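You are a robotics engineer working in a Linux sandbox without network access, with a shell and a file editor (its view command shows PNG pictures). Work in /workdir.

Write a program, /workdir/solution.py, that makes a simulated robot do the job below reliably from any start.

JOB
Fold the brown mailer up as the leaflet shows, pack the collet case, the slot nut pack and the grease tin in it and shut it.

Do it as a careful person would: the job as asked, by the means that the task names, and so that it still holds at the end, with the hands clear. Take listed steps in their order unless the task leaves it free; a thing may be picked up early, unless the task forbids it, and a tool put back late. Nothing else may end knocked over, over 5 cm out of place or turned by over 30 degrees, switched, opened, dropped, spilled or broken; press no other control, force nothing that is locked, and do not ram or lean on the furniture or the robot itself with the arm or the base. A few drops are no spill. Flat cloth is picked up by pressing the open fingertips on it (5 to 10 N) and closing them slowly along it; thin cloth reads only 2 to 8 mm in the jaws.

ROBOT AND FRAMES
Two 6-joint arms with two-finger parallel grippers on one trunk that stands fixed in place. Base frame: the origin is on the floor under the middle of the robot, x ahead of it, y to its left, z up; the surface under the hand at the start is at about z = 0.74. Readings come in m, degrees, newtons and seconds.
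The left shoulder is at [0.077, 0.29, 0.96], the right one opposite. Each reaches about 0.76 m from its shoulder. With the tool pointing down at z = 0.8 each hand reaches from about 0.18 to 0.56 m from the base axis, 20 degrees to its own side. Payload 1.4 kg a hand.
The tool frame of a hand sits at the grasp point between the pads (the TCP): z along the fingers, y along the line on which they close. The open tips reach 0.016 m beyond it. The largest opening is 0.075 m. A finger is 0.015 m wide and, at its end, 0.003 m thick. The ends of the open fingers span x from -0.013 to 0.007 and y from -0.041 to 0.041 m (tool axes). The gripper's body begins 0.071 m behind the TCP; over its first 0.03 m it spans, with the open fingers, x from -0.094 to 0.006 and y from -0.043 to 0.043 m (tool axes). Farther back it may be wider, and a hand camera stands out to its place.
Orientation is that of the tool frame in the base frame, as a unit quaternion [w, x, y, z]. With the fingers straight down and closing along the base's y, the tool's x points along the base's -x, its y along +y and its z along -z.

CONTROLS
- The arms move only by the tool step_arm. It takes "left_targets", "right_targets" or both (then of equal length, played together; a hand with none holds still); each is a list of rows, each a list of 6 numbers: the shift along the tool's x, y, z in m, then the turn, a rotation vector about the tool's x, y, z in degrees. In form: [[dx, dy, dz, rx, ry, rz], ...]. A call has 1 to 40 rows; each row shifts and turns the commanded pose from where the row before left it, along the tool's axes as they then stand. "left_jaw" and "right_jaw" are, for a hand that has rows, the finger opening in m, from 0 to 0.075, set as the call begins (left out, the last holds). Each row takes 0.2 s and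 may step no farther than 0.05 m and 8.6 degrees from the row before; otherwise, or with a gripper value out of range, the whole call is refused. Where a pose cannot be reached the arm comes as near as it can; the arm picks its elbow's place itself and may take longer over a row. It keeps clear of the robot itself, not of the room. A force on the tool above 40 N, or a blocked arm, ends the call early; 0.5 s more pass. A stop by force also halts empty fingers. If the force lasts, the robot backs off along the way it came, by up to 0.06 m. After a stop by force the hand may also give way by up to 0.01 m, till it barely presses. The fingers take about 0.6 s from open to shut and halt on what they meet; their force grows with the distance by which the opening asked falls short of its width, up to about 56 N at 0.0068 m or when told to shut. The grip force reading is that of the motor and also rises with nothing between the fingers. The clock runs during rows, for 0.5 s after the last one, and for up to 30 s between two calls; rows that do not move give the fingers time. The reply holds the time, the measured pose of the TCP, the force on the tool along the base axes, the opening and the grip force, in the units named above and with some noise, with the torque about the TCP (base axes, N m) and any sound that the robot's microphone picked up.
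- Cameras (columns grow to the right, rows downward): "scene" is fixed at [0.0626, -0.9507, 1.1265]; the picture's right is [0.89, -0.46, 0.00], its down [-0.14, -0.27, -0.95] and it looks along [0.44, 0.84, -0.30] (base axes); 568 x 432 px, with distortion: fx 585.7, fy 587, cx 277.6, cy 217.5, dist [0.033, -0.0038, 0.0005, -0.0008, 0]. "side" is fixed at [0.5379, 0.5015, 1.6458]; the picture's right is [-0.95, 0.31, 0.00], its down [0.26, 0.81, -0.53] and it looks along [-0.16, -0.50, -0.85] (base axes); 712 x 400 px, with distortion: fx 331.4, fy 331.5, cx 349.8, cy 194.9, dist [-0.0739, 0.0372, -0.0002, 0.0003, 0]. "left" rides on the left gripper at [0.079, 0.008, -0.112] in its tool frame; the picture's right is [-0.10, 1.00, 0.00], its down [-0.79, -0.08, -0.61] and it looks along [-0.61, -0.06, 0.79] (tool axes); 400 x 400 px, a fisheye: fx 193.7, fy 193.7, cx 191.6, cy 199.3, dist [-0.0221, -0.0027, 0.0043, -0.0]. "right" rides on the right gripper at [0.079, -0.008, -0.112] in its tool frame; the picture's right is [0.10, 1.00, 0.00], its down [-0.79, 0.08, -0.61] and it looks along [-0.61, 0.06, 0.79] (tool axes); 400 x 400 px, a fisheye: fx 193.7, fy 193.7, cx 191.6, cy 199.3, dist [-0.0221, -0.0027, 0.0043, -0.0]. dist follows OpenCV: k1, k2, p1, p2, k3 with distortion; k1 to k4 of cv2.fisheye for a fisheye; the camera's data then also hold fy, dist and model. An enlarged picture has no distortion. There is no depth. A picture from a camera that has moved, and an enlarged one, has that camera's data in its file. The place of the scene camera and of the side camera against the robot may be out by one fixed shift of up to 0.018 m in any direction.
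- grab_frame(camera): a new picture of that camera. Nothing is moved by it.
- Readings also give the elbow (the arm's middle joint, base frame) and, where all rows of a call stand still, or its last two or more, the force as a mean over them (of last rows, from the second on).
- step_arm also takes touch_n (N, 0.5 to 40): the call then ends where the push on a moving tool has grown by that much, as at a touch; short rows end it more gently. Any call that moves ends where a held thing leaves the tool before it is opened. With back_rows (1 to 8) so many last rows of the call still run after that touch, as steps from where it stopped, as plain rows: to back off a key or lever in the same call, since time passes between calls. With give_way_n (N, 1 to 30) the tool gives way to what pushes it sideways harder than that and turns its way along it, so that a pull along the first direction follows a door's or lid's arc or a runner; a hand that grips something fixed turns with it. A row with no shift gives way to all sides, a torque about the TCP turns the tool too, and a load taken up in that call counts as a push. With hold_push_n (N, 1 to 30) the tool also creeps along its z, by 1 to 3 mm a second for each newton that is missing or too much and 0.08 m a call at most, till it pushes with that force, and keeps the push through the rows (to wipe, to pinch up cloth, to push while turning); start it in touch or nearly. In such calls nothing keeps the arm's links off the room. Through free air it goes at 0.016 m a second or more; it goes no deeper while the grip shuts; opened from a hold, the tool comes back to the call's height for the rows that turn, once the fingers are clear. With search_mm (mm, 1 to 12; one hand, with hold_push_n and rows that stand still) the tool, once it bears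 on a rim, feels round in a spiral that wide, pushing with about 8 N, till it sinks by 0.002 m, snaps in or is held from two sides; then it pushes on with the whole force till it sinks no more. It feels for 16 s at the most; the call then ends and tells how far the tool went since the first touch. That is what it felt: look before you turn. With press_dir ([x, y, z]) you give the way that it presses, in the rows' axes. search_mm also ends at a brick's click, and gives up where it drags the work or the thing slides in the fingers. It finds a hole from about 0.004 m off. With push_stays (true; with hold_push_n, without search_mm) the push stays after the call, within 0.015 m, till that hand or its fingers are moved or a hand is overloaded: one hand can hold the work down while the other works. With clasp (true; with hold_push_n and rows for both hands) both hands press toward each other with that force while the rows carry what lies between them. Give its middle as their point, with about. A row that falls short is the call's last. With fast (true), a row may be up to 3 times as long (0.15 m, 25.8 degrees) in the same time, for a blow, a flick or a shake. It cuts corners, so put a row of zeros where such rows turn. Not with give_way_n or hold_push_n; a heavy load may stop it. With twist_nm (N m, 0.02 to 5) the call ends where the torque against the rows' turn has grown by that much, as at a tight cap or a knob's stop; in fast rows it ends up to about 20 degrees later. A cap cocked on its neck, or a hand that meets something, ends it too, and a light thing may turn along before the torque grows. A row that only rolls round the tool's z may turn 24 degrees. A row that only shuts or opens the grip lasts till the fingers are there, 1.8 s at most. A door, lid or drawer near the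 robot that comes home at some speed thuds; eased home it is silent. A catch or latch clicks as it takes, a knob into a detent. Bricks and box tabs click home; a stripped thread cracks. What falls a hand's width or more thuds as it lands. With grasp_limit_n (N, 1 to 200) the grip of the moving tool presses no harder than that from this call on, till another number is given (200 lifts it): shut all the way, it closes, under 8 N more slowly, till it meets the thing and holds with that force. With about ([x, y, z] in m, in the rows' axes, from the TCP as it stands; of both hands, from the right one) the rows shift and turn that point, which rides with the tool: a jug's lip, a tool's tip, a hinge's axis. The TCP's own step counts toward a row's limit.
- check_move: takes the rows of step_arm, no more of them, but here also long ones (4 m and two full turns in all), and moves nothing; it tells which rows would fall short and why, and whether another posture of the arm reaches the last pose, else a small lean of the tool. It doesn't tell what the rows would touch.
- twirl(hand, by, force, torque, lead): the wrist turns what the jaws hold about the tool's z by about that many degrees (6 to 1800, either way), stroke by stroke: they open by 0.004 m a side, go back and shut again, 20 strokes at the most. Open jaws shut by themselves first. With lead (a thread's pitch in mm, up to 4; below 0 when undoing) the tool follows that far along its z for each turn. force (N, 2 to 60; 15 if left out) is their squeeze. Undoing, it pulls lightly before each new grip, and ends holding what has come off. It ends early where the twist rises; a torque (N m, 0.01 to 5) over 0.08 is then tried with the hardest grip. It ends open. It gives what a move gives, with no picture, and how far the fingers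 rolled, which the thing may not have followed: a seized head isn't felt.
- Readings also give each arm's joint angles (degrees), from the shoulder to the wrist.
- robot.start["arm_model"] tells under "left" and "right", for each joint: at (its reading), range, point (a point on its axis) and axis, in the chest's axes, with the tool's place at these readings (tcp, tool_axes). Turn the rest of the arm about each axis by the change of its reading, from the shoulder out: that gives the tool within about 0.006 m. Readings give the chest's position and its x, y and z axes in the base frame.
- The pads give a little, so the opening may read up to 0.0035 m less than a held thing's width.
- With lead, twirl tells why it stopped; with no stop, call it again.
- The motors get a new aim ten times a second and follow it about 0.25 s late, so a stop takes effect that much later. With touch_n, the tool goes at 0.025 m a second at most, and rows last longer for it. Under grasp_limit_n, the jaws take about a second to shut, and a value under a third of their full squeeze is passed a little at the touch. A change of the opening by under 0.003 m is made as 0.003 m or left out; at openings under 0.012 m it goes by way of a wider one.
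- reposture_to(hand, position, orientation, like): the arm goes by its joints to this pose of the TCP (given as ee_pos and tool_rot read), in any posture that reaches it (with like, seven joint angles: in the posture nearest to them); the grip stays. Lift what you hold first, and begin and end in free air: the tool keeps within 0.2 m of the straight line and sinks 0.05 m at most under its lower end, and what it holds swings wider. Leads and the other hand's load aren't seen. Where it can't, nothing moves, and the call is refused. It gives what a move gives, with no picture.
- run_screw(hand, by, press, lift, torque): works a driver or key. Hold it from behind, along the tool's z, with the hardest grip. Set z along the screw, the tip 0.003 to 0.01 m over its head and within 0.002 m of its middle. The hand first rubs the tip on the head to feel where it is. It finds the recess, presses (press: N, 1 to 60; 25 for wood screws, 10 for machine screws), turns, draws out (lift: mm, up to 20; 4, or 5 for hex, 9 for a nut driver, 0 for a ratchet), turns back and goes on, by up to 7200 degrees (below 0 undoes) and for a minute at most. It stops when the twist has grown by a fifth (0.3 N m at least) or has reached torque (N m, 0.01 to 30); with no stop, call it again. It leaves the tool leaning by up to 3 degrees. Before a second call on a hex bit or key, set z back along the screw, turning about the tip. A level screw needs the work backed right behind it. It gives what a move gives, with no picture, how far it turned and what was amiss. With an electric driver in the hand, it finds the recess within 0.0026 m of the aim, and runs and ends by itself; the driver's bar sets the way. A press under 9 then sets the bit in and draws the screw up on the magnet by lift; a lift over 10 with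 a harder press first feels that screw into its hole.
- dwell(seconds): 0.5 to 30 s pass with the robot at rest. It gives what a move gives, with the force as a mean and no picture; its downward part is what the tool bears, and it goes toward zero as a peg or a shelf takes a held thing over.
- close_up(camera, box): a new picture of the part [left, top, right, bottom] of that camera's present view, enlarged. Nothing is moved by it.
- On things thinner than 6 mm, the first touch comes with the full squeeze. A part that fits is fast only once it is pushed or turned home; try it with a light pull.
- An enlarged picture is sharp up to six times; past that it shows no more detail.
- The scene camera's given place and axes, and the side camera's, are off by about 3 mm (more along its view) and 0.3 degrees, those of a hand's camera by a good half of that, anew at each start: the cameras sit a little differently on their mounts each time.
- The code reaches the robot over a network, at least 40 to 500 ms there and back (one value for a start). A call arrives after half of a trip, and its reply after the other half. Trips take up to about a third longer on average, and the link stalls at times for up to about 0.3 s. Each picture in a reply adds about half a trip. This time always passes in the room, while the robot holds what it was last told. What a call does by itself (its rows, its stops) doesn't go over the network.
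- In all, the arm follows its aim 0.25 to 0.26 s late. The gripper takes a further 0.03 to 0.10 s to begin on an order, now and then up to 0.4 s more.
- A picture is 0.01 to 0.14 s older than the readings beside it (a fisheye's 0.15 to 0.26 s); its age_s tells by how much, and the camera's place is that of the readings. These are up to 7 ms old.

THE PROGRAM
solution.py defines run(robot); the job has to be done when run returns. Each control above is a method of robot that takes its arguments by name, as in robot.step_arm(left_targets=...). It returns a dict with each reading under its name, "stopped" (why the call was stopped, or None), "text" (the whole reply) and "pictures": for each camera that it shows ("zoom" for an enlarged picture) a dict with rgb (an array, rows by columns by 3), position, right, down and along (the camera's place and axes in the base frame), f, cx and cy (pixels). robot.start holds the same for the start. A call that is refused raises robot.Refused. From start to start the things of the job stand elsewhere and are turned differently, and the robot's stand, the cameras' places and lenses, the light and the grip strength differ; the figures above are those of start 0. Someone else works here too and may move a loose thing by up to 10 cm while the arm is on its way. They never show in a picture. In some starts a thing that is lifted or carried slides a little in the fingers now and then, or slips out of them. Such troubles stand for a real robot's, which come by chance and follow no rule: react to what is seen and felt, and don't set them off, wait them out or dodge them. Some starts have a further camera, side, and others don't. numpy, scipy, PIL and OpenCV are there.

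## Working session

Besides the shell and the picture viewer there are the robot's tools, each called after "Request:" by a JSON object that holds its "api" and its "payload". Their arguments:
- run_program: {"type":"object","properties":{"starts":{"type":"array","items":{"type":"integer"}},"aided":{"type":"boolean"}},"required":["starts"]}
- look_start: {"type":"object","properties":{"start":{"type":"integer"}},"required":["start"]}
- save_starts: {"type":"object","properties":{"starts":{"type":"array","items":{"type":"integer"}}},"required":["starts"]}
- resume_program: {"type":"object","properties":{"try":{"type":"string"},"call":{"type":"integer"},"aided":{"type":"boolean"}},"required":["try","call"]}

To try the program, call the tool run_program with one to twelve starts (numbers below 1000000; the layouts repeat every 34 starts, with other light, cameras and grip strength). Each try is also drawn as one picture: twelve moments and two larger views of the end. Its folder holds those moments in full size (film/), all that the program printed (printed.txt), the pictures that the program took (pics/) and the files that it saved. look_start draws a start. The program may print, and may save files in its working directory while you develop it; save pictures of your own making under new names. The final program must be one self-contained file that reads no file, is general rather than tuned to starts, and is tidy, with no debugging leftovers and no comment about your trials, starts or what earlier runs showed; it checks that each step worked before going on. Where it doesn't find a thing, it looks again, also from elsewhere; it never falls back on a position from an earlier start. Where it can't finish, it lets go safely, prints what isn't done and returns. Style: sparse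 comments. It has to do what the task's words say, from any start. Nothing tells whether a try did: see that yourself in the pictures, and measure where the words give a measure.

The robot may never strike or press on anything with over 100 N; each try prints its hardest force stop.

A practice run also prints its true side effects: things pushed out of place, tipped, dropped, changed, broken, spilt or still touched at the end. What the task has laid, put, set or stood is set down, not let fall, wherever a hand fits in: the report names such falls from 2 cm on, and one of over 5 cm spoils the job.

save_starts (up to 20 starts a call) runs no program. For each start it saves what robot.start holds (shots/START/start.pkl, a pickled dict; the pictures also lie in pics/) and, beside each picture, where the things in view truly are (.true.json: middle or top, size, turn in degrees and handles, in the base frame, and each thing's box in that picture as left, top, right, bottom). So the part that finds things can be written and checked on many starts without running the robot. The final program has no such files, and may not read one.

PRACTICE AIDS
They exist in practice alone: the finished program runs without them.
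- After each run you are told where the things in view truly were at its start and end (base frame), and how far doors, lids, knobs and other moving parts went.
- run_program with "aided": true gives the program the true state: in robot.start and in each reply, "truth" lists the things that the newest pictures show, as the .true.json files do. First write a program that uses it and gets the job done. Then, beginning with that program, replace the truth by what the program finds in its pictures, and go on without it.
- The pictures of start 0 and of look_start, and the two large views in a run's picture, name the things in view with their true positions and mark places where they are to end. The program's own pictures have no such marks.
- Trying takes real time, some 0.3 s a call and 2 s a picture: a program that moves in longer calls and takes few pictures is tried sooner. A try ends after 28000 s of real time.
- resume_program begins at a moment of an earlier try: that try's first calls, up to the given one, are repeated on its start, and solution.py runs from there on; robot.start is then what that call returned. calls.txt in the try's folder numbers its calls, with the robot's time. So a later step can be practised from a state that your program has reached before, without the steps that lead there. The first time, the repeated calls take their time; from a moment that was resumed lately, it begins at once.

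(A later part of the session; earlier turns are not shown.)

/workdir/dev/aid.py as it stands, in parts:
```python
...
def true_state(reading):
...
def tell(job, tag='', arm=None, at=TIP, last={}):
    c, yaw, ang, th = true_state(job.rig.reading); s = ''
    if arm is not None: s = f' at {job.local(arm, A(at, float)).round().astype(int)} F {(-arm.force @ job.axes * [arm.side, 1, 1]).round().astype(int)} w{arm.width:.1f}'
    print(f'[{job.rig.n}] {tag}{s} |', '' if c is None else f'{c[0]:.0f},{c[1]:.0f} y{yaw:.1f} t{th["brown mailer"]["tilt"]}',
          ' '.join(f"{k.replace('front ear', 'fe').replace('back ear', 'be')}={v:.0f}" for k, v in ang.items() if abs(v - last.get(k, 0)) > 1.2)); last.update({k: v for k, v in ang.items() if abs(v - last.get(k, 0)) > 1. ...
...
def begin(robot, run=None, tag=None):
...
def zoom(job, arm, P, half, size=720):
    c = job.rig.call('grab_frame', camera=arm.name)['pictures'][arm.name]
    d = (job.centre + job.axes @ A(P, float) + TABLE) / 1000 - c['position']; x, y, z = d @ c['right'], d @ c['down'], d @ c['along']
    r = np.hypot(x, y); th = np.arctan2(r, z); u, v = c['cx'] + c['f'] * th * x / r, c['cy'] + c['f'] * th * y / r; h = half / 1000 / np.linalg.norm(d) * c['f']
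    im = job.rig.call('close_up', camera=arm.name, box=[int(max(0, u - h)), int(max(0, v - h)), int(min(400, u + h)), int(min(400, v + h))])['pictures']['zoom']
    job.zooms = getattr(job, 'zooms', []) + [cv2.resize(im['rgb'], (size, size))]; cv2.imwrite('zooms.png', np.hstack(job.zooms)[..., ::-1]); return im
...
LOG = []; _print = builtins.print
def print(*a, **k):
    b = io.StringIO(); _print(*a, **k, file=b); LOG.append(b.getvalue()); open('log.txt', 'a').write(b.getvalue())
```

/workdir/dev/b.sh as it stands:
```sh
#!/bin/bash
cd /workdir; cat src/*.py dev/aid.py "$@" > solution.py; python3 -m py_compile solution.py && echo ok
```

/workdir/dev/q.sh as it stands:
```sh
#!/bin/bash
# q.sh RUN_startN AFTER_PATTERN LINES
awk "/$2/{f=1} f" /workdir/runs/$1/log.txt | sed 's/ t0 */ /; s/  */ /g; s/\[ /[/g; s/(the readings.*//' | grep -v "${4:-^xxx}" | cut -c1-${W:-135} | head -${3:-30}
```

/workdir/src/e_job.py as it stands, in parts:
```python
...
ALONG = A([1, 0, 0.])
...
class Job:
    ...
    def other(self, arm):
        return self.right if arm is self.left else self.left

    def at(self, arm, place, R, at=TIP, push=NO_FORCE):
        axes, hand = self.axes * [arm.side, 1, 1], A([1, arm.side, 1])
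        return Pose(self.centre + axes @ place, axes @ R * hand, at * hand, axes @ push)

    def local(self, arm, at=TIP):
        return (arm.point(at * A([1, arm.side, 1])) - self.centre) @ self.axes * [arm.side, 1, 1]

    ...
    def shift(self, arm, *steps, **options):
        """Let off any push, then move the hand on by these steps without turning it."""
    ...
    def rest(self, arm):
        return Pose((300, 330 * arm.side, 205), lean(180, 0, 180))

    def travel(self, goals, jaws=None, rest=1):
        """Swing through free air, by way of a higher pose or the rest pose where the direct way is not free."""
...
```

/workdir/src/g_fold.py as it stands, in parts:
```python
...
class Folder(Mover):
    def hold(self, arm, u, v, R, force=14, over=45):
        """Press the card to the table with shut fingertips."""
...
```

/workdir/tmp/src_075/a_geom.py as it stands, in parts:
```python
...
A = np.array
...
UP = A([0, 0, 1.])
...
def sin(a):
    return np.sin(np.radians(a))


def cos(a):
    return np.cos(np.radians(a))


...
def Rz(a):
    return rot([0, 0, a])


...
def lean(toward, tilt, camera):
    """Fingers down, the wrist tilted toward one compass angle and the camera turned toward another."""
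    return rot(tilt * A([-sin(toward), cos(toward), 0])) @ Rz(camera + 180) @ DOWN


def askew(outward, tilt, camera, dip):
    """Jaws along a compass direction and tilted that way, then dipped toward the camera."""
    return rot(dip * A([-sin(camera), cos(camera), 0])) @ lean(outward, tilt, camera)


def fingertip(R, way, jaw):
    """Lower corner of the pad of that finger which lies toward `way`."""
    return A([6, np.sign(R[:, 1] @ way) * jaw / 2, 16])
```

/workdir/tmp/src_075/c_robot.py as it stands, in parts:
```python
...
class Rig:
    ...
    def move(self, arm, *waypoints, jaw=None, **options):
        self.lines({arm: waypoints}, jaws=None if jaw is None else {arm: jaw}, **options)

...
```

Request:
{"api": "resume_program", "payload": {"try": "076_start47", "call": 146, "aided": true}}

```text
start 47: the program ran to its end; ended at 295 s after 12 calls; force stops 1, the hardest at 40 N; side effects: mailer lid is still touched; mailer left dust is still touched; picture: runs/077_start47/film.png
truly, at the start (base frame, m): brown mailer middle [0.42, 0.181, 0.741], turned -179.0 degrees; collet case middle [0.329, -0.203, 0.75], turned 24.0 degrees; brown mailer inside top [0.42, 0.177, 0.743], turned -179.0 degrees; slot nut pack middle [0.561, -0.13, 0.751], turned 49.0 degrees; grease tin middle [0.273, 0.359, 0.749], turned -20.0 degrees; brown mailer right front ear middle [0.306, 0.259, 0.741], turned to -0.0 degrees (shut 90.0, open 0.0); brown mailer right outer wall middle [0.3, 0.18, 0.741], turned to -0.0 degrees (shut 90.0, open 0.0); brown mailer right wall top middle [0.27, 0.179, 0.741], turned to 0.0 degrees (shut 90.0, open 0.0); brown mailer right lid wing middle [0.321, 0.019, 0.741], turned to 0.0 degrees (shut 90.0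, open 0.0); brown mailer right inner wall middle [0.241, 0.179, 0.741], turned to 0.0 degrees (shut 90.0, open 0.0); brown mailer front wall middle [0.419, 0.262, 0.741], turned to 0.0 degrees (shut 90.0, open 0.0); brown mailer right back ear middle [0.308, 0.1, 0.741], turned to 0.0 degrees (shut 90.0, open 0.0); brown mailer tuck flap middle [0.424, -0.053, 0.741], turned to -0.0 degrees (shut 90.0, open 0.0); brown mailer lid middle [0.423, 0.022, 0.741], turned to -0.0 degrees (shut 90.0, open 0.0); brown mailer back wall middle [0.421, 0.101, 0.741], turned to -0.0 degrees (shut 90.0, open 0.0); brown mailer left front ear middle [0.532, 0.262, 0.741], turned to -0.0 degrees (shut 90.0, open 0.0)
truly, at the end (base frame, m): brown mailer middle [0.393, 0.027, 0.742], turned -94.0 degrees; collet case middle [0.247, -0.253, 0.75], turned 64.0 degrees; brown mailer inside top [0.397, 0.026, 0.743], turned -94.0 degrees; slot nut pack middle [0.341, -0.341, 0.751], turned -4.0 degrees; grease tin middle [0.273, 0.359, 0.749], turned -20.0 degrees; brown mailer left lid wing middle [0.56, 0.115, 0.742], turned to 0.1 degrees (shut 90.0, open 0.0); brown mailer lid middle [0.552, 0.015, 0.741], turned to 0.0 degrees (shut 90.0, open 0.0); brown mailer right lid wing middle [0.545, -0.086, 0.742], turned to 1.4 degrees (shut 90.0, open 0.0); brown mailer left back ear middle [0.48, 0.134, 0.742], turned to 0.1 degrees (shut 90.0, open 0.0); brown mailer tuck flap middle [0.627, 0.009, 0.741], turned to 0.1 degrees (shut 90.0, open 0.0); brown mailer back wall middle [0.473, 0.021, 0.741], turned to 0.1 degrees (shut 90.0, open 0.0); brown mailer right back ear middle [0.463, -0.092, 0.742], turned to 1.3 degrees (shut 90.0, open 0.0); brown mailer left outer wall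 middle [0.402, 0.146, 0.742], turned to 0.2 degrees (shut 90.0, open 0.0); brown mailer left wall top middle [0.404, 0.176, 0.742], turned to 0.1 degrees (shut 90.0, open 0.0); brown mailer right outer wall middle [0.384, -0.093, 0.742], turned to 0.8 degrees (shut 90.0, open 0.0); brown mailer left inner wall middle [0.406, 0.205, 0.742], turned to -0.1 degrees (shut 90.0, open 0.0)
truly, parts that move: brown mailer right front ear turns from 90 (shut) to 0 (open) degrees: -0 at the start, -8.8 to 0.3 on the way, -1.1 at the end; brown mailer right outer wall turns from 90 (shut) to 0 (open) degrees: -0 at the start, -0 to 2.4 on the way, 0.8 at the end; brown mailer right wall top turns from 90 (shut) to 0 (open) degrees: 0 at the start, -0.3 to 0.1 on the way, 0.1 at the end; brown mailer right lid wing turns from 90 (shut) to 0 (open) degrees: 0 at the start, -0.3 to 1.4 on the way, 1.4 at the end; brown mailer right inner wall turns from 90 (shut) to 0 (open) degrees: 0 at the start, -0.2 to 0 on the way, -0.2 at the end; brown mailer front wall turns from 90 (shut) to 0 (open) degrees: 0 at the start, 0 to 139 on the way, 82.1 at the end; brown mailer right back ear turns from 90 (shut) to 0 (open) degrees: 0 at the start, 0 to 1.9 on the way, 1.3 at the end; brown mailer tuck flap turns from 90 (shut) to 0 (open) degrees: -0 at the start, -0 to 0.1 on the way, 0.1 at the end
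[149] hold -45 162 12 at [-46 160  -1] F [  2   2 -14] w0.0 | 393,27 y-94.3 t0 beR=1 wingR=1
[151] (12, 10) [-137.5  169.    11.8] at [-137  169   12] F [ 0  0 -1] w74.9 | 393,27 y-94.3 t0 
{1: array([0.4, 0.6, 0.7, 0.5, 0.6, 0.4]), -1: array([0.4, 1. , 0.3, 0.6, 0.7, 0.5])} [0. 0. 0. 0. 0. 0.] [ 1.  1.  1. -1.  1.  1.]
[152] (12,) [-137.   167.6    0.6] at [-137  168    1] F [ 0  0 -1] w74.9 | 393,27 y-94.3 t0 
{1: array([0.4, 0.6, 0.7, 0.5, 0.6, 0.4]), -1: array([0.4, 1. , 0.3, 0.6, 0.7, 0.5])} [0. 0. 0. 0. 0. 0.] [ 1.  1.  1. -1.  1.  1.]
[153] (11, 0, 0, 3.5) [-137.   166.5   -1.2] at [-137  167   -1] F [ 0  0 -5] w74.9 | 393,27 y-94.3 t0 
{1: array([0.4, 0.6, 0.7, 0.5, 0.6, 0.4]), -1: array([0.4, 1. , 0.3, 0.6, 0.7, 0.5])} [0. 0. 0. 0. 0. 0.] [ 1.  1.  1. -1.  1.  1.]
[155] (0, 0, 2, 3.5) [-133.2  166.3   -1.1] at [-133  166   -1] F [ 4  2 -3] w74.9 | 393,27 y-94.3 t0 
{1: array([0.4, 0.6, 0.7, 0.5, 0.6, 0.4]), -1: array([0.4, 1. , 0.3, 0.6, 0.7, 0.5])} [0. 0. 0. 0. 0. 0.] [ 1.  1. -1.  1.  1.  1.]
[157] (0, 0, 7, 3) [-119.5  164.2   -0.4] at [-119  164    0] F [ 6  1 -3] w74.9 | 393,27 y-94.3 t0 
{1: array([0.4, 0.6, 0.7, 0.5, 0.6, 0.4]), -1: array([0.4, 1. , 0.3, 0.6, 0.7, 0.5])} [0. 0. 0. 0. 0. 0.] [ 1.  1. -1.  1.  1.  1.]
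[-2.2 -0.2 -0.1  3.3  0.1  2.1  3.1 -0.3 -3.8  0.4 -0.5  0.1 -0.3 -2.9  1.8 -0.  -0.1  0.1] [ 2.1  0.  -0.3 -4.2 -0.6 -5.7 -3.   0.1  1.2 -0.4 -1.  -0.1 -1.8 -0.7  3.1 -0.3 -0.3 -0. ]
```

```bash
cd /workdir; cp runs/077_start47/snaps.png tmp/a.png; for r in 36 37 40 41 44 46 56 59 73 79; do dev/q.sh 076_start$r 'hold -45' 4 | grep -v 'let go' | cut -c1-75 | tr '\n' ';'; echo; done
```

```text
[84] hold -45 162 12 at [-49 158 -4] F [-1 -1 -11] w0.0 | 385,42 y-87.3 win;[89] prised 14 r40/44 at [-121 162 9] F [6 0 2] w74.9 | 385,42 y-87.5 wingL;[90] prised 25 r40/44 at [-118 162 17] F [6 0 1] w74.9 | 385,42 y-87.5 wing;
[179] hold -45 162 12 at [-47 158 -2] F [1 1 -14] w0.0 | 394,30 y-92.4 wing;[183] prised 18 r40/44 at [-120 164 12] F [7 0 1] w75.0 | 394,30 y-92.2 win;[184] prised 30 r41/44 at [-117 164 20] F [6 0 0] w75.0 | 394,30 y-92.2 win;
[102] hold -45 162 12 at [-48 159 -2] F [1 0 -12] w0.0 | 386,27 y-91.6 wing;[106] prised 9 r39/44 at [-120 163 6] F [6 -1 1] w75.0 | 386,27 y-91.7 wing;[107] prised 20 r39/44 at [-118 163 13] F [5 -1 1] w75.0 | 386,27 y-91.6 wi;
[136] hold -45 162 12 at [-49 158 -2] F [2 1 -15] w0.0 | 386,38 y-91.2 wing;[140] prised 12 r38/44 at [-119 162 8] F [6 0 1] w75.1 | 386,38 y-91.2 wing;[141] prised 25 r38/44 at [-117 162 16] F [6 -1 0] w75.1 | 386,38 y-91.2 wi;
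[139] hold -45 162 12 at [-48 160 -2] F [1 2 -14] w0.0 | 391,36 y-89.7 wing;[143] prised 14 r39/44 at [-119 164 9] F [5 0 2] w75.0 | 391,36 y-90.0 wing;[144] prised 23 r39/44 at [-117 164 15] F [6 -1 1] w75.0 | 391,36 y-90.0 wi;
[125] hold -45 162 12 at [-48 157 -4] F [1 2 -14] w0.0 | 400,36 y-91.5 wing;[129] prised 13 r39/44 at [-120 165 9] F [7 1 1] w74.9 | 400,36 y-91.6 wing;[130] prised 27 r39/44 at [-117 165 18] F [6 0 0] w74.9 | 400,36 y-91.6 win;
[131] hold -45 162 12 at [-47 157 -3] F [2 1 -12] w0.0 | 398,73 y-92.5 wing;[135] prised 18 r40/44 at [-120 167 12] F [6 1 1] w74.9 | 399,73 y-92.6 win;[136] prised 80 r25/44 at [-86 161 25] F [-1 0 1] w74.9 | 399,73 y-92.6 win;
[97] hold -45 162 12 at [-48 158 -2] F [1 1 -13] w0.0 | 382,35 y-89.5 wingR;[101] prised 19 r41/44 at [-121 163 13] F [6 2 0] w75.0 | 382,35 y-89.8 win;[102] prised 25 r41/44 at [-119 163 18] F [6 -1 -1] w75.0 | 382,35 y-89.8 w;
[114] hold -45 162 12 at [-48 159 -3] F [0 0 -13] w0.0 | 391,25 y-91.6 wing;[118] prised 15 r40/44 at [-120 165 10] F [8 0 2] w75.0 | 391,25 y-91.6 win;[119] prised 26 r40/44 at [-118 165 17] F [6 -2 1] w75.0 | 391,25 y-91.6 wi;
[145] hold -45 162 12 at [-50 160 -2] F [1 0 -14] w0.0 | 396,37 y-90.7 wing;[149] prised 15 r41/44 at [-121 164 11] F [5 0 2] w75.0 | 396,37 y-90.7 win;[150] prised 30 r41/44 at [-117 164 20] F [8 -1 0] w75.0 | 396,37 y-90.7 wi;
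```

View /workdir/tmp/a.png

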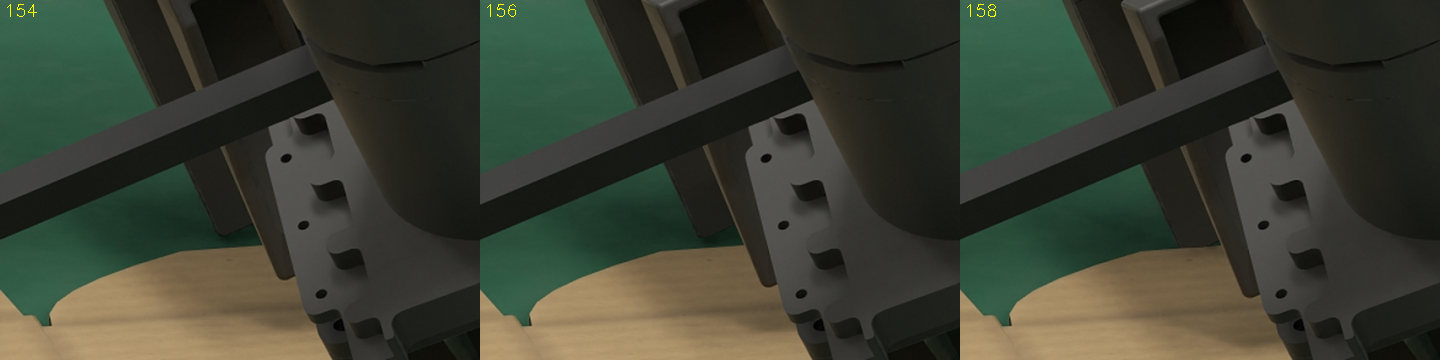

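```bash
cd /workdir; cat > dev/x5.py <<'E'
def run(robot):
    job = begin(robot, '076_start47', 'f'); L, R = job.arms
    job.hold(R, -45, 162, lean(232, 36, -80), 12)
    length=44
    for tilt, dip, down, press, v in ((13, 22, 3, 6, 168), (13, 22, 6, 6, 168), (13, 22, 3, 8, 168), (18, 22, 4, 6, 168), (13, 12, 4, 6, 168)):
        Rr = askew(180, tilt, -90, dip); edge, at = A([-125.8, v, 0.]), fingertip(Rr, -ALONG, 75); crease = edge + ALONG * length
        def lying(gap, height=0, inward=0, down=0): return job.at(L, edge - ALONG * gap + UP * height, Rr, at, ALONG * inward - UP * down)
        def arc(a, radius=length, press=0., turn=0.):
            out, up = UP * sin(a) - ALONG * cos(a), UP * cos(a) + ALONG * sin(a)
            return job.at(L, crease + out * radius, Rr, at, turn * up - press * out)
        print('---', tilt, dip, down, press)
        job.travel({L: lying(12, 35)}, {L: 75}); job.rig.move(L, lying(12, 10), rest=0)
        job.rig.move(L, lying(12), lying(11, 0, 0, down+.5), lying(0, 0, 2, down+.5), lying(0, 0, press + 1, down), speed=25); tell(job, f'on {job.local(L, at)}', L, at)
        for a in (0, 4, 8, 12):
            job.rig.move(L, arc(a, length, press, 2.5 * min(1, a / 12)), speed=40); tell(job, f'{a} {job.local(L, at)}', L, at)
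            if job.local(L, at)[0] > -108: break
        job.rig.move(L, arc(20, 44), lying(12, 35), speed=50)
    _print(''.join(LOG).replace('393,27',''))
E
dev/b.sh dev/x5.py
```

```text
ok
```

Request:
{"api": "resume_program", "payload": {"try": "076_start47", "call": 146, "aided": true}}

```text
start 47: the program ran to its end; ended at 342 s after 36 calls; force stops 0; side effects: mailer lid is still touched; picture: runs/078_start47/film.png
truly, at the start (base frame, m): brown mailer middle [0.42, 0.181, 0.741], turned -179.0 degrees; collet case middle [0.329, -0.203, 0.75], turned 24.0 degrees; brown mailer inside top [0.42, 0.177, 0.743], turned -179.0 degrees; slot nut pack middle [0.561, -0.13, 0.751], turned 49.0 degrees; grease tin middle [0.273, 0.359, 0.749], turned -20.0 degrees; brown mailer right front ear middle [0.306, 0.259, 0.741], turned to -0.0 degrees (shut 90.0, open 0.0); brown mailer right outer wall middle [0.3, 0.18, 0.741], turned to -0.0 degrees (shut 90.0, open 0.0); brown mailer right wall top middle [0.27, 0.179, 0.741], turned to 0.0 degrees (shut 90.0, open 0.0); brown mailer right lid wing middle [0.321, 0.019, 0.741], turned to 0.0 degrees (shut 90.0, open 0.0); brown mailer right inner wall middle [0.241, 0.179, 0.741], turned to 0.0 degrees (shut 90.0, open 0.0); brown mailer front wall middle [0.419, 0.262, 0.741], turned to 0.0 degrees (shut 90.0, open 0.0); brown mailer right back ear middle [0.308, 0.1, 0.741], turned to 0.0 degrees (shut 90.0, open 0.0); brown mailer tuck flap middle [0.424, -0.053, 0.741], turned to -0.0 degrees (shut 90.0, open 0.0); brown mailer lid middle [0.423, 0.022, 0.741], turned to -0.0 degrees (shut 90.0, open 0.0); brown mailer back wall middle [0.421, 0.101, 0.741], turned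 to -0.0 degrees (shut 90.0, open 0.0); brown mailer left front ear middle [0.532, 0.262, 0.741], turned to -0.0 degrees (shut 90.0, open 0.0)
truly, at the end (base frame, m): brown mailer middle [0.393, 0.027, 0.742], turned -94.0 degrees; collet case middle [0.247, -0.253, 0.75], turned 64.0 degrees; brown mailer inside top [0.397, 0.026, 0.743], turned -94.0 degrees; slot nut pack middle [0.341, -0.341, 0.751], turned -4.0 degrees; grease tin middle [0.273, 0.359, 0.749], turned -20.0 degrees; brown mailer right lid wing middle [0.545, -0.086, 0.742], turned to 1.3 degrees (shut 90.0, open 0.0); brown mailer lid middle [0.552, 0.015, 0.741], turned to 0.0 degrees (shut 90.0, open 0.0); brown mailer left lid wing middle [0.56, 0.115, 0.741], turned to 0.0 degrees (shut 90.0, open 0.0); brown mailer tuck flap middle [0.627, 0.009, 0.742], turned to 0.1 degrees (shut 90.0, open 0.0); brown mailer back wall middle [0.473, 0.02, 0.741], turned to 0.0 degrees (shut 90.0, open 0.0); brown mailer left back ear middle [0.48, 0.134, 0.742], turned to 0.1 degrees (shut 90.0, open 0.0); brown mailer right back ear middle [0.463, -0.093, 0.742], turned to 1.3 degrees (shut 90.0, open 0.0); brown mailer left outer wall middle [0.402, 0.146, 0.742], turned to 0.1 degrees (shut 90.0, open 0.0); brown mailer right outer wall middle [0.384, -0.093, 0.742], turned to 0.7 degrees (shut 90.0, open 0.0); brown mailer left wall top middle [0.404, 0.176, 0.742], turned to 0.1 degrees (shut 90.0, open 0.0); brown mailer left inner wall middle [0.406, 0.205, 0.742], turned to -0.1 degrees (shut 90.0, open 0.0)
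truly, parts that move: brown mailer right front ear turns from 90 (shut) to 0 (open) degrees: -0 at the start, -1.1 to -0 on the way, -1.1 at the end; brown mailer right outer wall turns from 90 (shut) to 0 (open) degrees: -0 at the start, -0 to 0.8 on the way, 0.7 at the end; brown mailer right wall top turns from 90 (shut) to 0 (open) degrees: 0 at the start, 0 to 0.1 on the way, 0.1 at the end; brown mailer right lid wing turns from 90 (shut) to 0 (open) degrees: 0 at the start, 0 to 1.4 on the way, 1.3 at the end; brown mailer right inner wall turns from 90 (shut) to 0 (open) degrees: 0 at the start, -0.2 to 0 on the way, -0.2 at the end; brown mailer front wall turns from 90 (shut) to 0 (open) degrees: 0 at the start, 0 to 0 on the way, 0 at the end; brown mailer right back ear turns from 90 (shut) to 0 (open) degrees: 0 at the start, 0 to 1.3 on the way, 1.3 at the end; brown mailer tuck flap turns from 90 (shut) to 0 (open) degrees: -0 at the start, -0 to 0.1 on the way, 0.1 at the end
[149] hold -45 162 12 at [-47 161  -1] F [  2   3 -14] w0.0 |  y-94.3 t0 beR=1 wingR=1
--- 13 22 3 6
[152] on [-119.1  164.2   -0.1] at [-119  164    0] F [ 7  0 -3] w74.9 |  y-94.3 t0 
[153] 0 [-119.8  167.8    0.8] at [-120  168    1] F [5 0 0] w74.9 |  y-94.3 t0 
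[154] 4 [-119.9  167.9    1.8] at [-120  168    2] F [5 0 1] w74.9 |  y-94.3 t0 
[155] 8 [-83.4 167.2  13. ] at [-83 167  13] F [-1 -2  1] w74.9 |  y-94.3 t0 
--- 13 22 6 6
[159] on [-119.4  162.5   -1.1] at [-119  162   -1] F [ 7  2 -6] w74.9 |  y-94.3 t0 
[160] 0 [-120.   165.9    0.9] at [-120  166    1] F [ 6  0 -1] w74.9 |  y-94.3 t0 
[161] 4 [-87.1 166.1   8.7] at [-87 166   9] F [0 0 1] w74.9 |  y-94.3 t0 
--- 13 22 3 8
[165] on [-118.1  163.6   -0.3] at [-118  164    0] F [ 9  0 -3] w74.9 |  y-94.3 t0 
[166] 0 [-118.9  166.2    1. ] at [-119  166    1] F [ 8 -1 -1] w74.9 |  y-94.3 t0 
[167] 4 [-119.2  166.9    2.4] at [-119  167    2] F [7 0 1] w74.9 |  y-94.3 t0 
[168] 8 [-71.8 161.4  12.6] at [-72 161  13] F [-1 -1  0] w74.9 |  y-94.3 t0 
--- 18 22 4 6
[172] on [-119.4  167.    -0.2] at [-119  167    0] F [ 7 -2 -4] w74.9 |  y-94.3 t0 
[173] 0 [-120.2  172.7    1.1] at [-120  173    1] F [ 5 -1 -1] w74.9 |  y-94.3 t0 
[174] 4 [-97.5 166.5   7.8] at [-97 166   8] F [-1 -1  1] w74.9 |  y-94.3 t0 
--- 13 12 4 6
[178] on [-118.9  164.1   -0.8] at [-119  164   -1] F [ 7  2 -3] w74.9 |  y-94.3 t0 
[179] 0 [-119.5  169.3    2.3] at [-119  169    2] F [ 6 -1  0] w74.9 |  y-94.3 t0 
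[180] 4 [-108.4  170.     7.1] at [-108  170    7] F [ 0 -5  0] w74.9 |  y-94.3 t0 
[181] 8 [-84.4 169.1  14.5] at [-84 169  15] F [0 2 0] w74.9 |  y-94.3 t0
```

```bash
cd /workdir; cat > dev/x5.py <<'E'
def run(robot):
    job = begin(robot, '076_start47', 'a'); L, R = job.arms
    length=44
    for arm, tilt, dip, down, press, v in ((L, 13, 22, 3, 6, 168), (L, 13, 22, 3, 6, 178), (R, 13, 22, 3, 6, 168)):
        o = job.other(arm)
        if v == 168:
            job.travel({a: job.rest(a) for a in job.arms}); job.hold(o, -45, 162, lean(232, 36, -80), 12)
        Rr = askew(180, tilt, -90, dip); edge, at = A([-125.8, v, 0.]), fingertip(Rr, -ALONG, 75); crease = edge + ALONG * length
        def lying(gap, height=0, inward=0, down=0): return job.at(arm, edge - ALONG * gap + UP * height, Rr, at, ALONG * inward - UP * down)
        def arc(a, radius=length, press=0., turn=0.):
            out, up = UP * sin(a) - ALONG * cos(a), UP * cos(a) + ALONG * sin(a)
            return job.at(arm, crease + out * radius, Rr, at, turn * up - press * out)
        print('---', arm.name, tilt, dip, down, press)
        job.travel({arm: lying(12, 35)}, {arm: 75}); job.rig.move(arm, lying(12, 10), rest=0)
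        job.rig.move(arm, lying(12), lying(11, 0, 0, down+.5), lying(0, 0, 2, down+.5), lying(0, 0, press + 1, down), speed=25); tell(job, f'on {job.local(arm, at)}', arm, at)
        for a in (0, 4, 8, 12):
            job.rig.move(arm, arc(a, length, press, 2.5 * min(1, a / 12)), speed=40); tell(job, f'{a} {job.local(arm, at)}', arm, at)
            if job.local(arm, at)[0] > -108: break
        job.rig.move(arm, arc(20, 44), lying(12, 35), speed=50)
        if v == 178: job.shift(o, UP * 60)
    _print(''.join(LOG).replace('393,27',''))
E
dev/b.sh dev/x5.py
```

```text
ok
```

Request:
{"api": "resume_program", "payload": {"try": "076_start47", "call": 118, "aided": true}}

```text
start 47: the program crashed; ended at 258 s after 24 calls; force stops 0; side effects: mailer lid is still touched; mailer leaflet is still touched; picture: runs/079_start47/film.png
truly, at the start (base frame, m): brown mailer middle [0.42, 0.181, 0.741], turned -179.0 degrees; collet case middle [0.329, -0.203, 0.75], turned 24.0 degrees; brown mailer inside top [0.42, 0.177, 0.743], turned -179.0 degrees; slot nut pack middle [0.561, -0.13, 0.751], turned 49.0 degrees; grease tin middle [0.273, 0.359, 0.749], turned -20.0 degrees; brown mailer right front ear middle [0.306, 0.259, 0.741], turned to -0.0 degrees (shut 90.0, open 0.0); brown mailer right outer wall middle [0.3, 0.18, 0.741], turned to -0.0 degrees (shut 90.0, open 0.0); brown mailer right wall top middle [0.27, 0.179, 0.741], turned to 0.0 degrees (shut 90.0, open 0.0); brown mailer right lid wing middle [0.321, 0.019, 0.741], turned to 0.0 degrees (shut 90.0, open 0.0); brown mailer right inner wall middle [0.241, 0.179, 0.741], turned to 0.0 degrees (shut 90.0, open 0.0); brown mailer front wall middle [0.419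, 0.262, 0.741], turned to 0.0 degrees (shut 90.0, open 0.0); brown mailer right back ear middle [0.308, 0.1, 0.741], turned to 0.0 degrees (shut 90.0, open 0.0); brown mailer tuck flap middle [0.424, -0.053, 0.741], turned to -0.0 degrees (shut 90.0, open 0.0); brown mailer lid middle [0.423, 0.022, 0.741], turned to -0.0 degrees (shut 90.0, open 0.0); brown mailer back wall middle [0.421, 0.101, 0.741], turned to -0.0 degrees (shut 90.0, open 0.0); brown mailer left front ear middle [0.532, 0.262, 0.741], turned to -0.0 degrees (shut 90.0, open 0.0)
truly, at the end (base frame, m): brown mailer middle [0.388, 0.025, 0.742], turned -92.0 degrees; collet case middle [0.247, -0.253, 0.75], turned 64.0 degrees; brown mailer inside top [0.392, 0.025, 0.743], turned -92.0 degrees; slot nut pack middle [0.341, -0.341, 0.751], turned -4.0 degrees; grease tin middle [0.273, 0.359, 0.749], turned -20.0 degrees; brown mailer left lid wing middle [0.552, 0.12, 0.741], turned to 0.1 degrees (shut 90.0, open 0.0); brown mailer lid middle [0.547, 0.019, 0.741], turned to 0.0 degrees (shut 90.0, open 0.0); brown mailer tuck flap middle [0.622, 0.015, 0.741], turned to 0.1 degrees (shut 90.0, open 0.0); brown mailer back wall middle [0.468, 0.022, 0.741], turned to -0.0 degrees (shut 90.0, open 0.0); brown mailer right lid wing middle [0.544, -0.082, 0.742], turned to 0.1 degrees (shut 90.0, open 0.0); brown mailer left back ear middle [0.472, 0.135, 0.742], turned to 0.1 degrees (shut 90.0, open 0.0); brown mailer right back ear middle [0.462, -0.091, 0.742], turned to 0.1 degrees (shut 90.0, open 0.0); brown mailer left outer wall middle [0.393, 0.145, 0.742], turned to 0.9 degrees (shut 90.0, open 0.0); brown mailer left wall top middle [0.394, 0.175, 0.742], turned to 0.0 degrees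 (shut 90.0, open 0.0); brown mailer left inner wall middle [0.395, 0.204, 0.743], turned to -0.1 degrees (shut 90.0, open 0.0); brown mailer right outer wall middle [0.383, -0.094, 0.742], turned to 0.6 degrees (shut 90.0, open 0.0)
truly, parts that move: brown mailer right front ear turns from 90 (shut) to 0 (open) degrees: -0 at the start, -0 to 0.3 on the way, 0.3 at the end; brown mailer right outer wall turns from 90 (shut) to 0 (open) degrees: -0 at the start, -0 to 0.7 on the way, 0.6 at the end; brown mailer right wall top turns from 90 (shut) to 0 (open) degrees: 0 at the start, -0.3 to 0 on the way, -0.2 at the end; brown mailer right lid wing turns from 90 (shut) to 0 (open) degrees: 0 at the start, -0.3 to 0.1 on the way, 0.1 at the end; brown mailer right inner wall turns from 90 (shut) to 0 (open) degrees: 0 at the start, -0.2 to 0 on the way, -0.2 at the end; brown mailer front wall turns from 90 (shut) to 0 (open) degrees: 0 at the start, 0 to 0 on the way, -0 at the end; brown mailer right back ear turns from 90 (shut) to 0 (open) degrees: 0 at the start, 0 to 0.1 on the way, 0.1 at the end; brown mailer tuck flap turns from 90 (shut) to 0 (open) degrees: -0 at the start, -0 to 0.1 on the way, 0.1 at the end
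Traceback (most recent call last):
  File "solution.py", line 1887, in run
    job.travel({arm: lying(12, 35)}, {arm: 75}); job.rig.move(arm, lying(12, 10), rest=0)
    ~~~~~~~~~~^^^^^^^^^^^^^^^^^^^^^^^^^^^^^^^^^
  File "solution.py", line 812, in travel
    self.rig.swing(goals, jaws, rest)
    ~~~~~~~~~~~~~~^^^^^^^^^^^^^^^^^^^
  File "solution.py", line 373, in swing
    self.send(poses, jaws)
    ~~~~~~~~~^^^^^^^^^^^^^
  File "solution.py", line 336, in send
    raise Trouble(f'the {arm.name} hand is not where it was sent')
<run_path>.Trouble: the right hand is not where it was sent
```

```bash
cd /workdir; dev/q.sh 079_start47 'hold' 16
```

```text
[122] hold -45 162 12 at [-47 159 -1] F [1 1 -13] w0.0 | 388,25 y-92.5 
--- left 13 22 3 6
[125] on [-119.7 164.1 -0.1] at [-120 164 0] F [7 2 -1] w74.9 | 388,25 y-92.4 
[126] 0 [-120.3 166.6 0.6] at [-120 167 1] F [6 1 0] w74.9 | 388,25 y-92.4 
[127] 4 [-120.3 168. 1.9] at [-120 168 2] F [7 -1 2] w74.9 | 388,25 y-92.5 
[128] 8 [-87.2 165.6 11.4] at [-87 166 11] F [1 1 0] w74.9 | 388,25 y-92.5 
--- left 13 22 3 6
[132] on [-119.9 174.3 -0.4] at [-120 174 0] F [8 0 -4] w74.9 | 388,25 y-92.5 
[133] 0 [-120.4 177.6 1. ] at [-120 178 1] F [5 0 -1] w74.9 | 388,25 y-92.5 
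[134] 4 [-87.7 175.8 9. ] at [-88 176 9] F [-1 1 1] w74.9 | 388,25 y-92.5 
[141] hold -45 162 12 at [-46 155 -2] F [-1 -1 -10] w0.0 | 388,25 y-92.4 
--- right 13 22 3 6
```

```bash
cd /workdir; cat > dev/x5.py <<'E'
def run(robot):
    job = begin(robot, '076_start47', 'a'); L, R = job.arms
    length=44
    for arm, tilt, dip, down, press, v in ((L, 13, 22, 3, 6, 168),):
        o = job.other(arm)
        job.hold(o, -45, 162, lean(232, 36, -80), 12)
        Rr = askew(180, tilt, -90, dip); edge, at = A([-125.8, v, 0.]), fingertip(Rr, -ALONG, 75); crease = edge + ALONG * length
        def lying(gap, height=0, inward=0, down=0): return job.at(arm, edge - ALONG * gap + UP * height, Rr, at, ALONG * inward - UP * down)
        def arc(a, radius=length, press=0., turn=0.):
            out, up = UP * sin(a) - ALONG * cos(a), UP * cos(a) + ALONG * sin(a)
            return job.at(arm, crease + out * radius, Rr, at, turn * up - press * out)
        job.travel({arm: lying(12, 35)}, {arm: 75}); job.rig.move(arm, lying(12, 10), rest=0)
        job.rig.move(arm, lying(12), lying(11, 0, 0, down+.5), lying(0, 0, 2, down+.5), lying(0, 0, press + 1, down), speed=25); tell(job, f'on {job.local(arm, at)}', arm, at)
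        for a in (None, 0, 2, 4, 5):
            if a is not None: job.rig.move(arm, arc(a, length, press, 2.5 * min(1, a / 12)), speed=40)
            zoom(job, arm, (-123, 166, 4), 22, 380); tell(job, f'{a} {job.local(arm, at)} {true_state(job.rig.reading)[2].get("wingL")}', arm, at)
        job.rig.move(arm, arc(20, 44), lying(12, 35), speed=50)
    _print(''.join(LOG).replace('393,27',''))
E
dev/b.sh dev/x5.py
```

```text
ok
```

Request:
{"api": "resume_program", "payload": {"try": "076_start47", "call": 118, "aided": true}}

```text
start 47: the program ran to its end; ended at 229 s after 21 calls; force stops 0; side effects: mailer lid is still touched; picture: runs/080_start47/film.png
truly, at the start (base frame, m): brown mailer middle [0.42, 0.181, 0.741], turned -179.0 degrees; collet case middle [0.329, -0.203, 0.75], turned 24.0 degrees; brown mailer inside top [0.42, 0.177, 0.743], turned -179.0 degrees; slot nut pack middle [0.561, -0.13, 0.751], turned 49.0 degrees; grease tin middle [0.273, 0.359, 0.749], turned -20.0 degrees; brown mailer right front ear middle [0.306, 0.259, 0.741], turned to -0.0 degrees (shut 90.0, open 0.0); brown mailer right outer wall middle [0.3, 0.18, 0.741], turned to -0.0 degrees (shut 90.0, open 0.0); brown mailer right wall top middle [0.27, 0.179, 0.741], turned to 0.0 degrees (shut 90.0, open 0.0); brown mailer right lid wing middle [0.321, 0.019, 0.741], turned to 0.0 degrees (shut 90.0, open 0.0); brown mailer right inner wall middle [0.241, 0.179, 0.741], turned to 0.0 degrees (shut 90.0, open 0.0); brown mailer front wall middle [0.419, 0.262, 0.741], turned to 0.0 degrees (shut 90.0, open 0.0); brown mailer right back ear middle [0.308, 0.1, 0.741], turned to 0.0 degrees (shut 90.0, open 0.0); brown mailer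 tuck flap middle [0.424, -0.053, 0.741], turned to -0.0 degrees (shut 90.0, open 0.0); brown mailer lid middle [0.423, 0.022, 0.741], turned to -0.0 degrees (shut 90.0, open 0.0); brown mailer back wall middle [0.421, 0.101, 0.741], turned to -0.0 degrees (shut 90.0, open 0.0); brown mailer left front ear middle [0.532, 0.262, 0.741], turned to -0.0 degrees (shut 90.0, open 0.0)
truly, at the end (base frame, m): brown mailer middle [0.388, 0.025, 0.742], turned -92.0 degrees; collet case middle [0.247, -0.253, 0.75], turned 64.0 degrees; brown mailer inside top [0.392, 0.025, 0.743], turned -92.0 degrees; slot nut pack middle [0.341, -0.341, 0.751], turned -4.0 degrees; grease tin middle [0.273, 0.359, 0.749], turned -20.0 degrees; brown mailer right lid wing middle [0.544, -0.082, 0.741], turned to 0.1 degrees (shut 90.0, open 0.0); brown mailer left lid wing middle [0.552, 0.12, 0.741], turned to 0.0 degrees (shut 90.0, open 0.0); brown mailer lid middle [0.547, 0.019, 0.741], turned to 0.0 degrees (shut 90.0, open 0.0); brown mailer back wall middle [0.468, 0.022, 0.741], turned to -0.0 degrees (shut 90.0, open 0.0); brown mailer tuck flap middle [0.622, 0.016, 0.741], turned to 0.1 degrees (shut 90.0, open 0.0); brown mailer right back ear middle [0.462, -0.091, 0.742], turned to 0.1 degrees (shut 90.0, open 0.0); brown mailer left back ear middle [0.472, 0.135, 0.742], turned to 0.1 degrees (shut 90.0, open 0.0); brown mailer right outer wall middle [0.383, -0.094, 0.742], turned to 0.7 degrees (shut 90.0, open 0.0); brown mailer left outer wall middle [0.393, 0.145, 0.742], turned to 0.9 degrees (shut 90.0, open 0.0); brown mailer left wall top middle [0.394, 0.175, 0.742], turned to 0.0 degrees (shut 90.0, open 0.0); brown mailer right wall top middle [0.381, -0.124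, 0.742], turned to -0.2 degrees (shut 90.0, open 0.0)
truly, parts that move: brown mailer right front ear turns from 90 (shut) to 0 (open) degrees: -0 at the start, -0 to -0 on the way, -0 at the end; brown mailer right outer wall turns from 90 (shut) to 0 (open) degrees: -0 at the start, -0 to 0.7 on the way, 0.7 at the end; brown mailer right wall top turns from 90 (shut) to 0 (open) degrees: 0 at the start, -0.2 to 0 on the way, -0.2 at the end; brown mailer right lid wing turns from 90 (shut) to 0 (open) degrees: 0 at the start, 0 to 0.1 on the way, 0.1 at the end; brown mailer right inner wall turns from 90 (shut) to 0 (open) degrees: 0 at the start, -0.2 to 0 on the way, -0.2 at the end; brown mailer front wall turns from 90 (shut) to 0 (open) degrees: 0 at the start, 0 to 0 on the way, 0 at the end; brown mailer right back ear turns from 90 (shut) to 0 (open) degrees: 0 at the start, 0 to 0.1 on the way, 0.1 at the end; brown mailer tuck flap turns from 90 (shut) to 0 (open) degrees: -0 at the start, -0 to 0.1 on the way, 0.1 at the end
[121] hold -45 162 12 at [-49 156  -1] F [  2   4 -15] w0.0 | 388,25 y-92.5 t0 
[124] on [-119.6  163.1   -0. ] at [-120  163    0] F [7 1 0] w74.9 | 388,25 y-92.5 t0 
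[126] None [-119.6  163.1   -0. ] 0.1 at [-120  163    0] F [7 1 0] w74.9 | 388,25 y-92.5 t0 
[129] 0 [-120.5  166.4    1.2] 0.1 at [-121  166    1] F [6 1 0] w74.9 | 388,25 y-92.5 t0 
[132] 2 [-120.7  166.9    2. ] 0.1 at [-121  167    2] F [5 0 1] w74.9 | 388,25 y-92.5 t0 
[135] 4 [-120.5  168.     3.2] 0.2 at [-121  168    3] F [6 0 0] w74.9 | 388,25 y-92.5 t0 
[138] 5 [-85.9 165.8   7.9] 0.0 at [-86 166   8] F [-1  0  0] w74.9 | 388,25 y-92.5 t0
```

View /workdir/runs/080_start47/zooms.png

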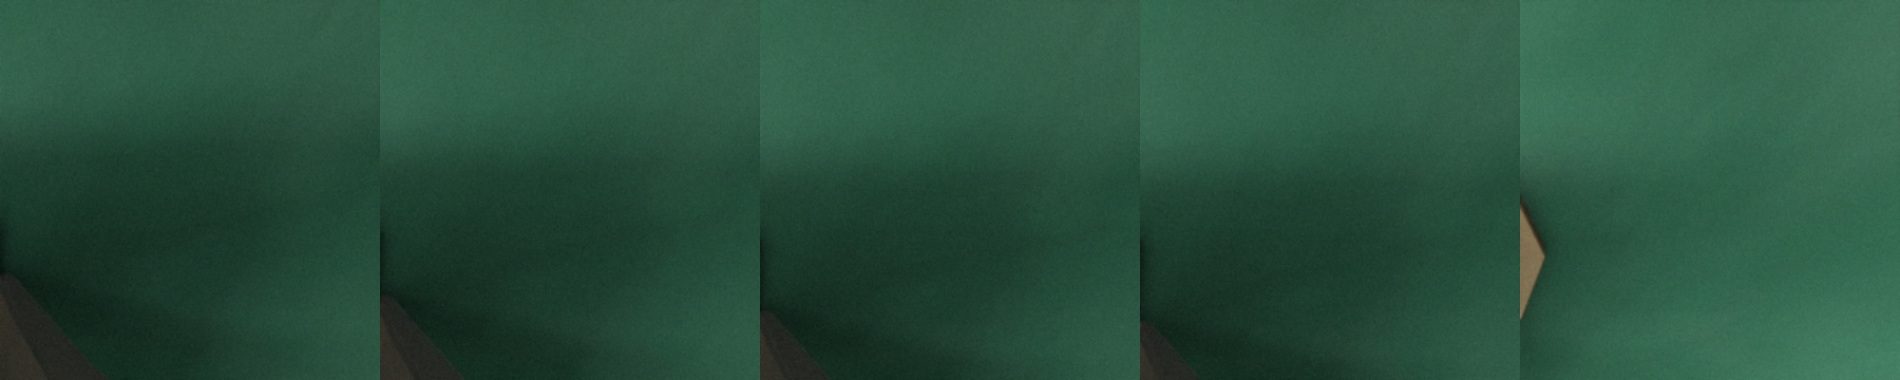

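```bash
cd /workdir; cat > dev/x5.py <<'E'
def run(robot):
    job = begin(robot, '076_start47', 'a'); L, R = job.arms
    length=44; arm = L
    job.hold(R, -45, 162, lean(232, 36, -80), 16)
    for tilt, dip, yaw, down, press, v in ((13, 22, 0, 3, 11, 168), (5, 22, 0, 3, 6, 168), (11, 3, 0, 3, 6, 168), (13, 22, 10, 3, 6, 168), (13, 22, -10, 3, 6, 168), (13, 22, 0, 3, 3.5, 168), (26, 22, 0, 3, 6, 168), (13, 34, 0, 3, 6, 168), (13, 22, 0, 3, 6, 158), (13, 22, 0, 3, 6, 186)):
        Rr = Rz(yaw) @ askew(180, tilt, -90, dip); edge, at = A([-125.8, v, 0.]), fingertip(Rr, -ALONG, 75); crease = edge + ALONG * length
        def lying(gap, height=0, inward=0, down=0): return job.at(arm, edge - ALONG * gap + UP * height, Rr, at, ALONG * inward - UP * down)
        def arc(a, radius=length, press=0., turn=0.):
            out, up = UP * sin(a) - ALONG * cos(a), UP * cos(a) + ALONG * sin(a)
            return job.at(arm, crease + out * radius, Rr, at, turn * up - press * out)
        try:
            job.travel({arm: lying(12, 35)}, {arm: 75}); job.rig.move(arm, lying(12, 10), rest=0)
            job.rig.move(arm, lying(12), lying(11, 0, 0, down+.5), lying(0, 0, 2, down+.5), lying(0, 0, press + 1, down), speed=25); s = f'{job.local(arm, at)}'
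            for a in (3, 6, 10):
                job.rig.move(arm, arc(a, length, press, 2.5 * min(1, a / 12)), speed=40); s += f' {job.local(arm, at)[::2]} {true_state(job.rig.reading)[2].get("wingL")}'
                if job.local(arm, at)[0] > -108: break
            print(tilt, dip, yaw, press, v, s)
            job.rig.move(arm, arc(10, 44), lying(12, 35), speed=50)
        except Trouble as e: print(tilt, dip, e)
    _print(''.join(LOG))
E
dev/b.sh dev/x5.py
```

```text
ok
```

Request:
{"api": "resume_program", "payload": {"try": "076_start47", "call": 118, "aided": true}}

```text
start 47: the program ran to its end; ended at 308 s after 46 calls; force stops 5, the hardest at 183 N; side effects: none; picture: runs/081_start47/film.png
truly, at the start (base frame, m): brown mailer middle [0.42, 0.181, 0.741], turned -179.0 degrees; collet case middle [0.329, -0.203, 0.75], turned 24.0 degrees; brown mailer inside top [0.42, 0.177, 0.743], turned -179.0 degrees; slot nut pack middle [0.561, -0.13, 0.751], turned 49.0 degrees; grease tin middle [0.273, 0.359, 0.749], turned -20.0 degrees; brown mailer right front ear middle [0.306, 0.259, 0.741], turned to -0.0 degrees (shut 90.0, open 0.0); brown mailer right outer wall middle [0.3, 0.18, 0.741], turned to -0.0 degrees (shut 90.0, open 0.0); brown mailer right wall top middle [0.27, 0.179, 0.741], turned to 0.0 degrees (shut 90.0, open 0.0); brown mailer right lid wing middle [0.321, 0.019, 0.741], turned to 0.0 degrees (shut 90.0, open 0.0); brown mailer right inner wall middle [0.241, 0.179, 0.741], turned to 0.0 degrees (shut 90.0, open 0.0); brown mailer front wall middle [0.419, 0.262, 0.741], turned to 0.0 degrees (shut 90.0, open 0.0); brown mailer right back ear middle [0.308, 0.1, 0.741], turned to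 0.0 degrees (shut 90.0, open 0.0); brown mailer tuck flap middle [0.424, -0.053, 0.741], turned to -0.0 degrees (shut 90.0, open 0.0); brown mailer lid middle [0.423, 0.022, 0.741], turned to -0.0 degrees (shut 90.0, open 0.0); brown mailer back wall middle [0.421, 0.101, 0.741], turned to -0.0 degrees (shut 90.0, open 0.0); brown mailer left front ear middle [0.532, 0.262, 0.741], turned to -0.0 degrees (shut 90.0, open 0.0)
truly, at the end (base frame, m): brown mailer middle [0.38, 0.011, 0.741], turned -99.0 degrees; collet case middle [0.247, -0.253, 0.75], turned 64.0 degrees; brown mailer inside top [0.384, 0.01, 0.743], turned -99.0 degrees; slot nut pack middle [0.341, -0.341, 0.751], turned -4.0 degrees; grease tin middle [0.273, 0.359, 0.749], turned -20.0 degrees; brown mailer lid middle [0.538, -0.014, 0.742], turned to 0.0 degrees (shut 90.0, open 0.0); brown mailer tuck flap middle [0.612, -0.026, 0.742], turned to 0.1 degrees (shut 90.0, open 0.0); brown mailer left lid wing middle [0.555, 0.085, 0.742], turned to -0.0 degrees (shut 90.0, open 0.0); brown mailer right lid wing middle [0.523, -0.114, 0.742], turned to 0.2 degrees (shut 90.0, open 0.0); brown mailer back wall middle [0.46, -0.002, 0.741], turned to 0.0 degrees (shut 90.0, open 0.0); brown mailer left back ear middle [0.476, 0.11, 0.742], turned to 0.2 degrees (shut 90.0, open 0.0); brown mailer right back ear middle [0.441, -0.114, 0.742], turned to 0.2 degrees (shut 90.0, open 0.0); brown mailer left wall top middle [0.404, 0.159, 0.742], turned to 0.0 degrees (shut 90.0, open 0.0); brown mailer left outer wall middle [0.399, 0.129, 0.742], turned to 0.3 degrees (shut 90.0, open 0.0); brown mailer left inner wall middle [0.408, 0.188, 0.742], turned to -0.1 degrees (shut 90.0, open 0.0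); brown mailer right outer wall middle [0.361, -0.108, 0.742], turned to 0.2 degrees (shut 90.0, open 0.0)
truly, parts that move: brown mailer right front ear turns from 90 (shut) to 0 (open) degrees: -0 at the start, -0 to -0 on the way, -0 at the end; brown mailer right outer wall turns from 90 (shut) to 0 (open) degrees: -0 at the start, -0 to 0.7 on the way, 0.2 at the end; brown mailer right wall top turns from 90 (shut) to 0 (open) degrees: 0 at the start, -0.2 to 0 on the way, -0.2 at the end; brown mailer right lid wing turns from 90 (shut) to 0 (open) degrees: 0 at the start, 0 to 0.2 on the way, 0.2 at the end; brown mailer right inner wall turns from 90 (shut) to 0 (open) degrees: 0 at the start, -0.2 to 0 on the way, -0.2 at the end; brown mailer front wall turns from 90 (shut) to 0 (open) degrees: 0 at the start, 0 to 0 on the way, 0 at the end; brown mailer right back ear turns from 90 (shut) to 0 (open) degrees: 0 at the start, 0 to 0.2 on the way, 0.2 at the end; brown mailer tuck flap turns from 90 (shut) to 0 (open) degrees: -0 at the start, -0 to 0.1 on the way, 0.1 at the end
[121] hold -45 162 16 at [-51 154  -2] F [  2   5 -20] w0.0 | 388,25 y-92.5 t0 
13 22 0 11 168 [-117.1  164.9    0.2] [-117.5    4.4] 1.0 [-50.3  17.8] 0.0
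5 22 0 6 168 [-119.5  164.9   -0.7] [-120.6    3.1] 3.2 [-120.5    3.5] 3.4 [-120.2    5.9] 6.4
  [137] stopped: stopped in row 22 (left hand): the force on the tool passed its limit at 57 N (the readings are from after the
11 3 stopped in row 22 (left hand): the force on the tool passed its limit at 57 N (the readings are from after the stop); the commanded pose is now the measured one
  [139] stopped: stopped in row 5 (left hand): the force on the tool passed its limit at 45 N (the readings are from after the 
13 22 stopped in row 5 (left hand): the force on the tool passed its limit at 45 N (the readings are from after the stop); the commanded pose is now the measured one
  [140] stopped: stopped (left hand): the force on the tool passed its limit at 53 N (the readings are from after the stop); th
  [141] stopped: stopped in row 1 (left hand): the force on the tool passed its limit at 50 N (the readings are from after the 
13 22 stopped in row 1 (left hand): the force on the tool passed its limit at 50 N (the readings are from after the stop); the commanded pose is now the measured one
  [142] stopped: stopped (left hand): the force on the tool passed its limit at 183 N (the readings are from after the stop); t
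13 22 the left hand is not where it was sent
26 22 0 6 168 [-85.4 158.3   3.7] [-86.5   6. ] 0.0
13 34 0 6 168 [-110.6  161.2    0.4] [-86.7   9.2] -0.0
13 22 0 6 158 [-88.3 150.9   1.6] [-89.8   6.1] -0.0
13 22 0 6 186 [-90.  176.7  -0. ] [-87.    5.3] -0.0
```

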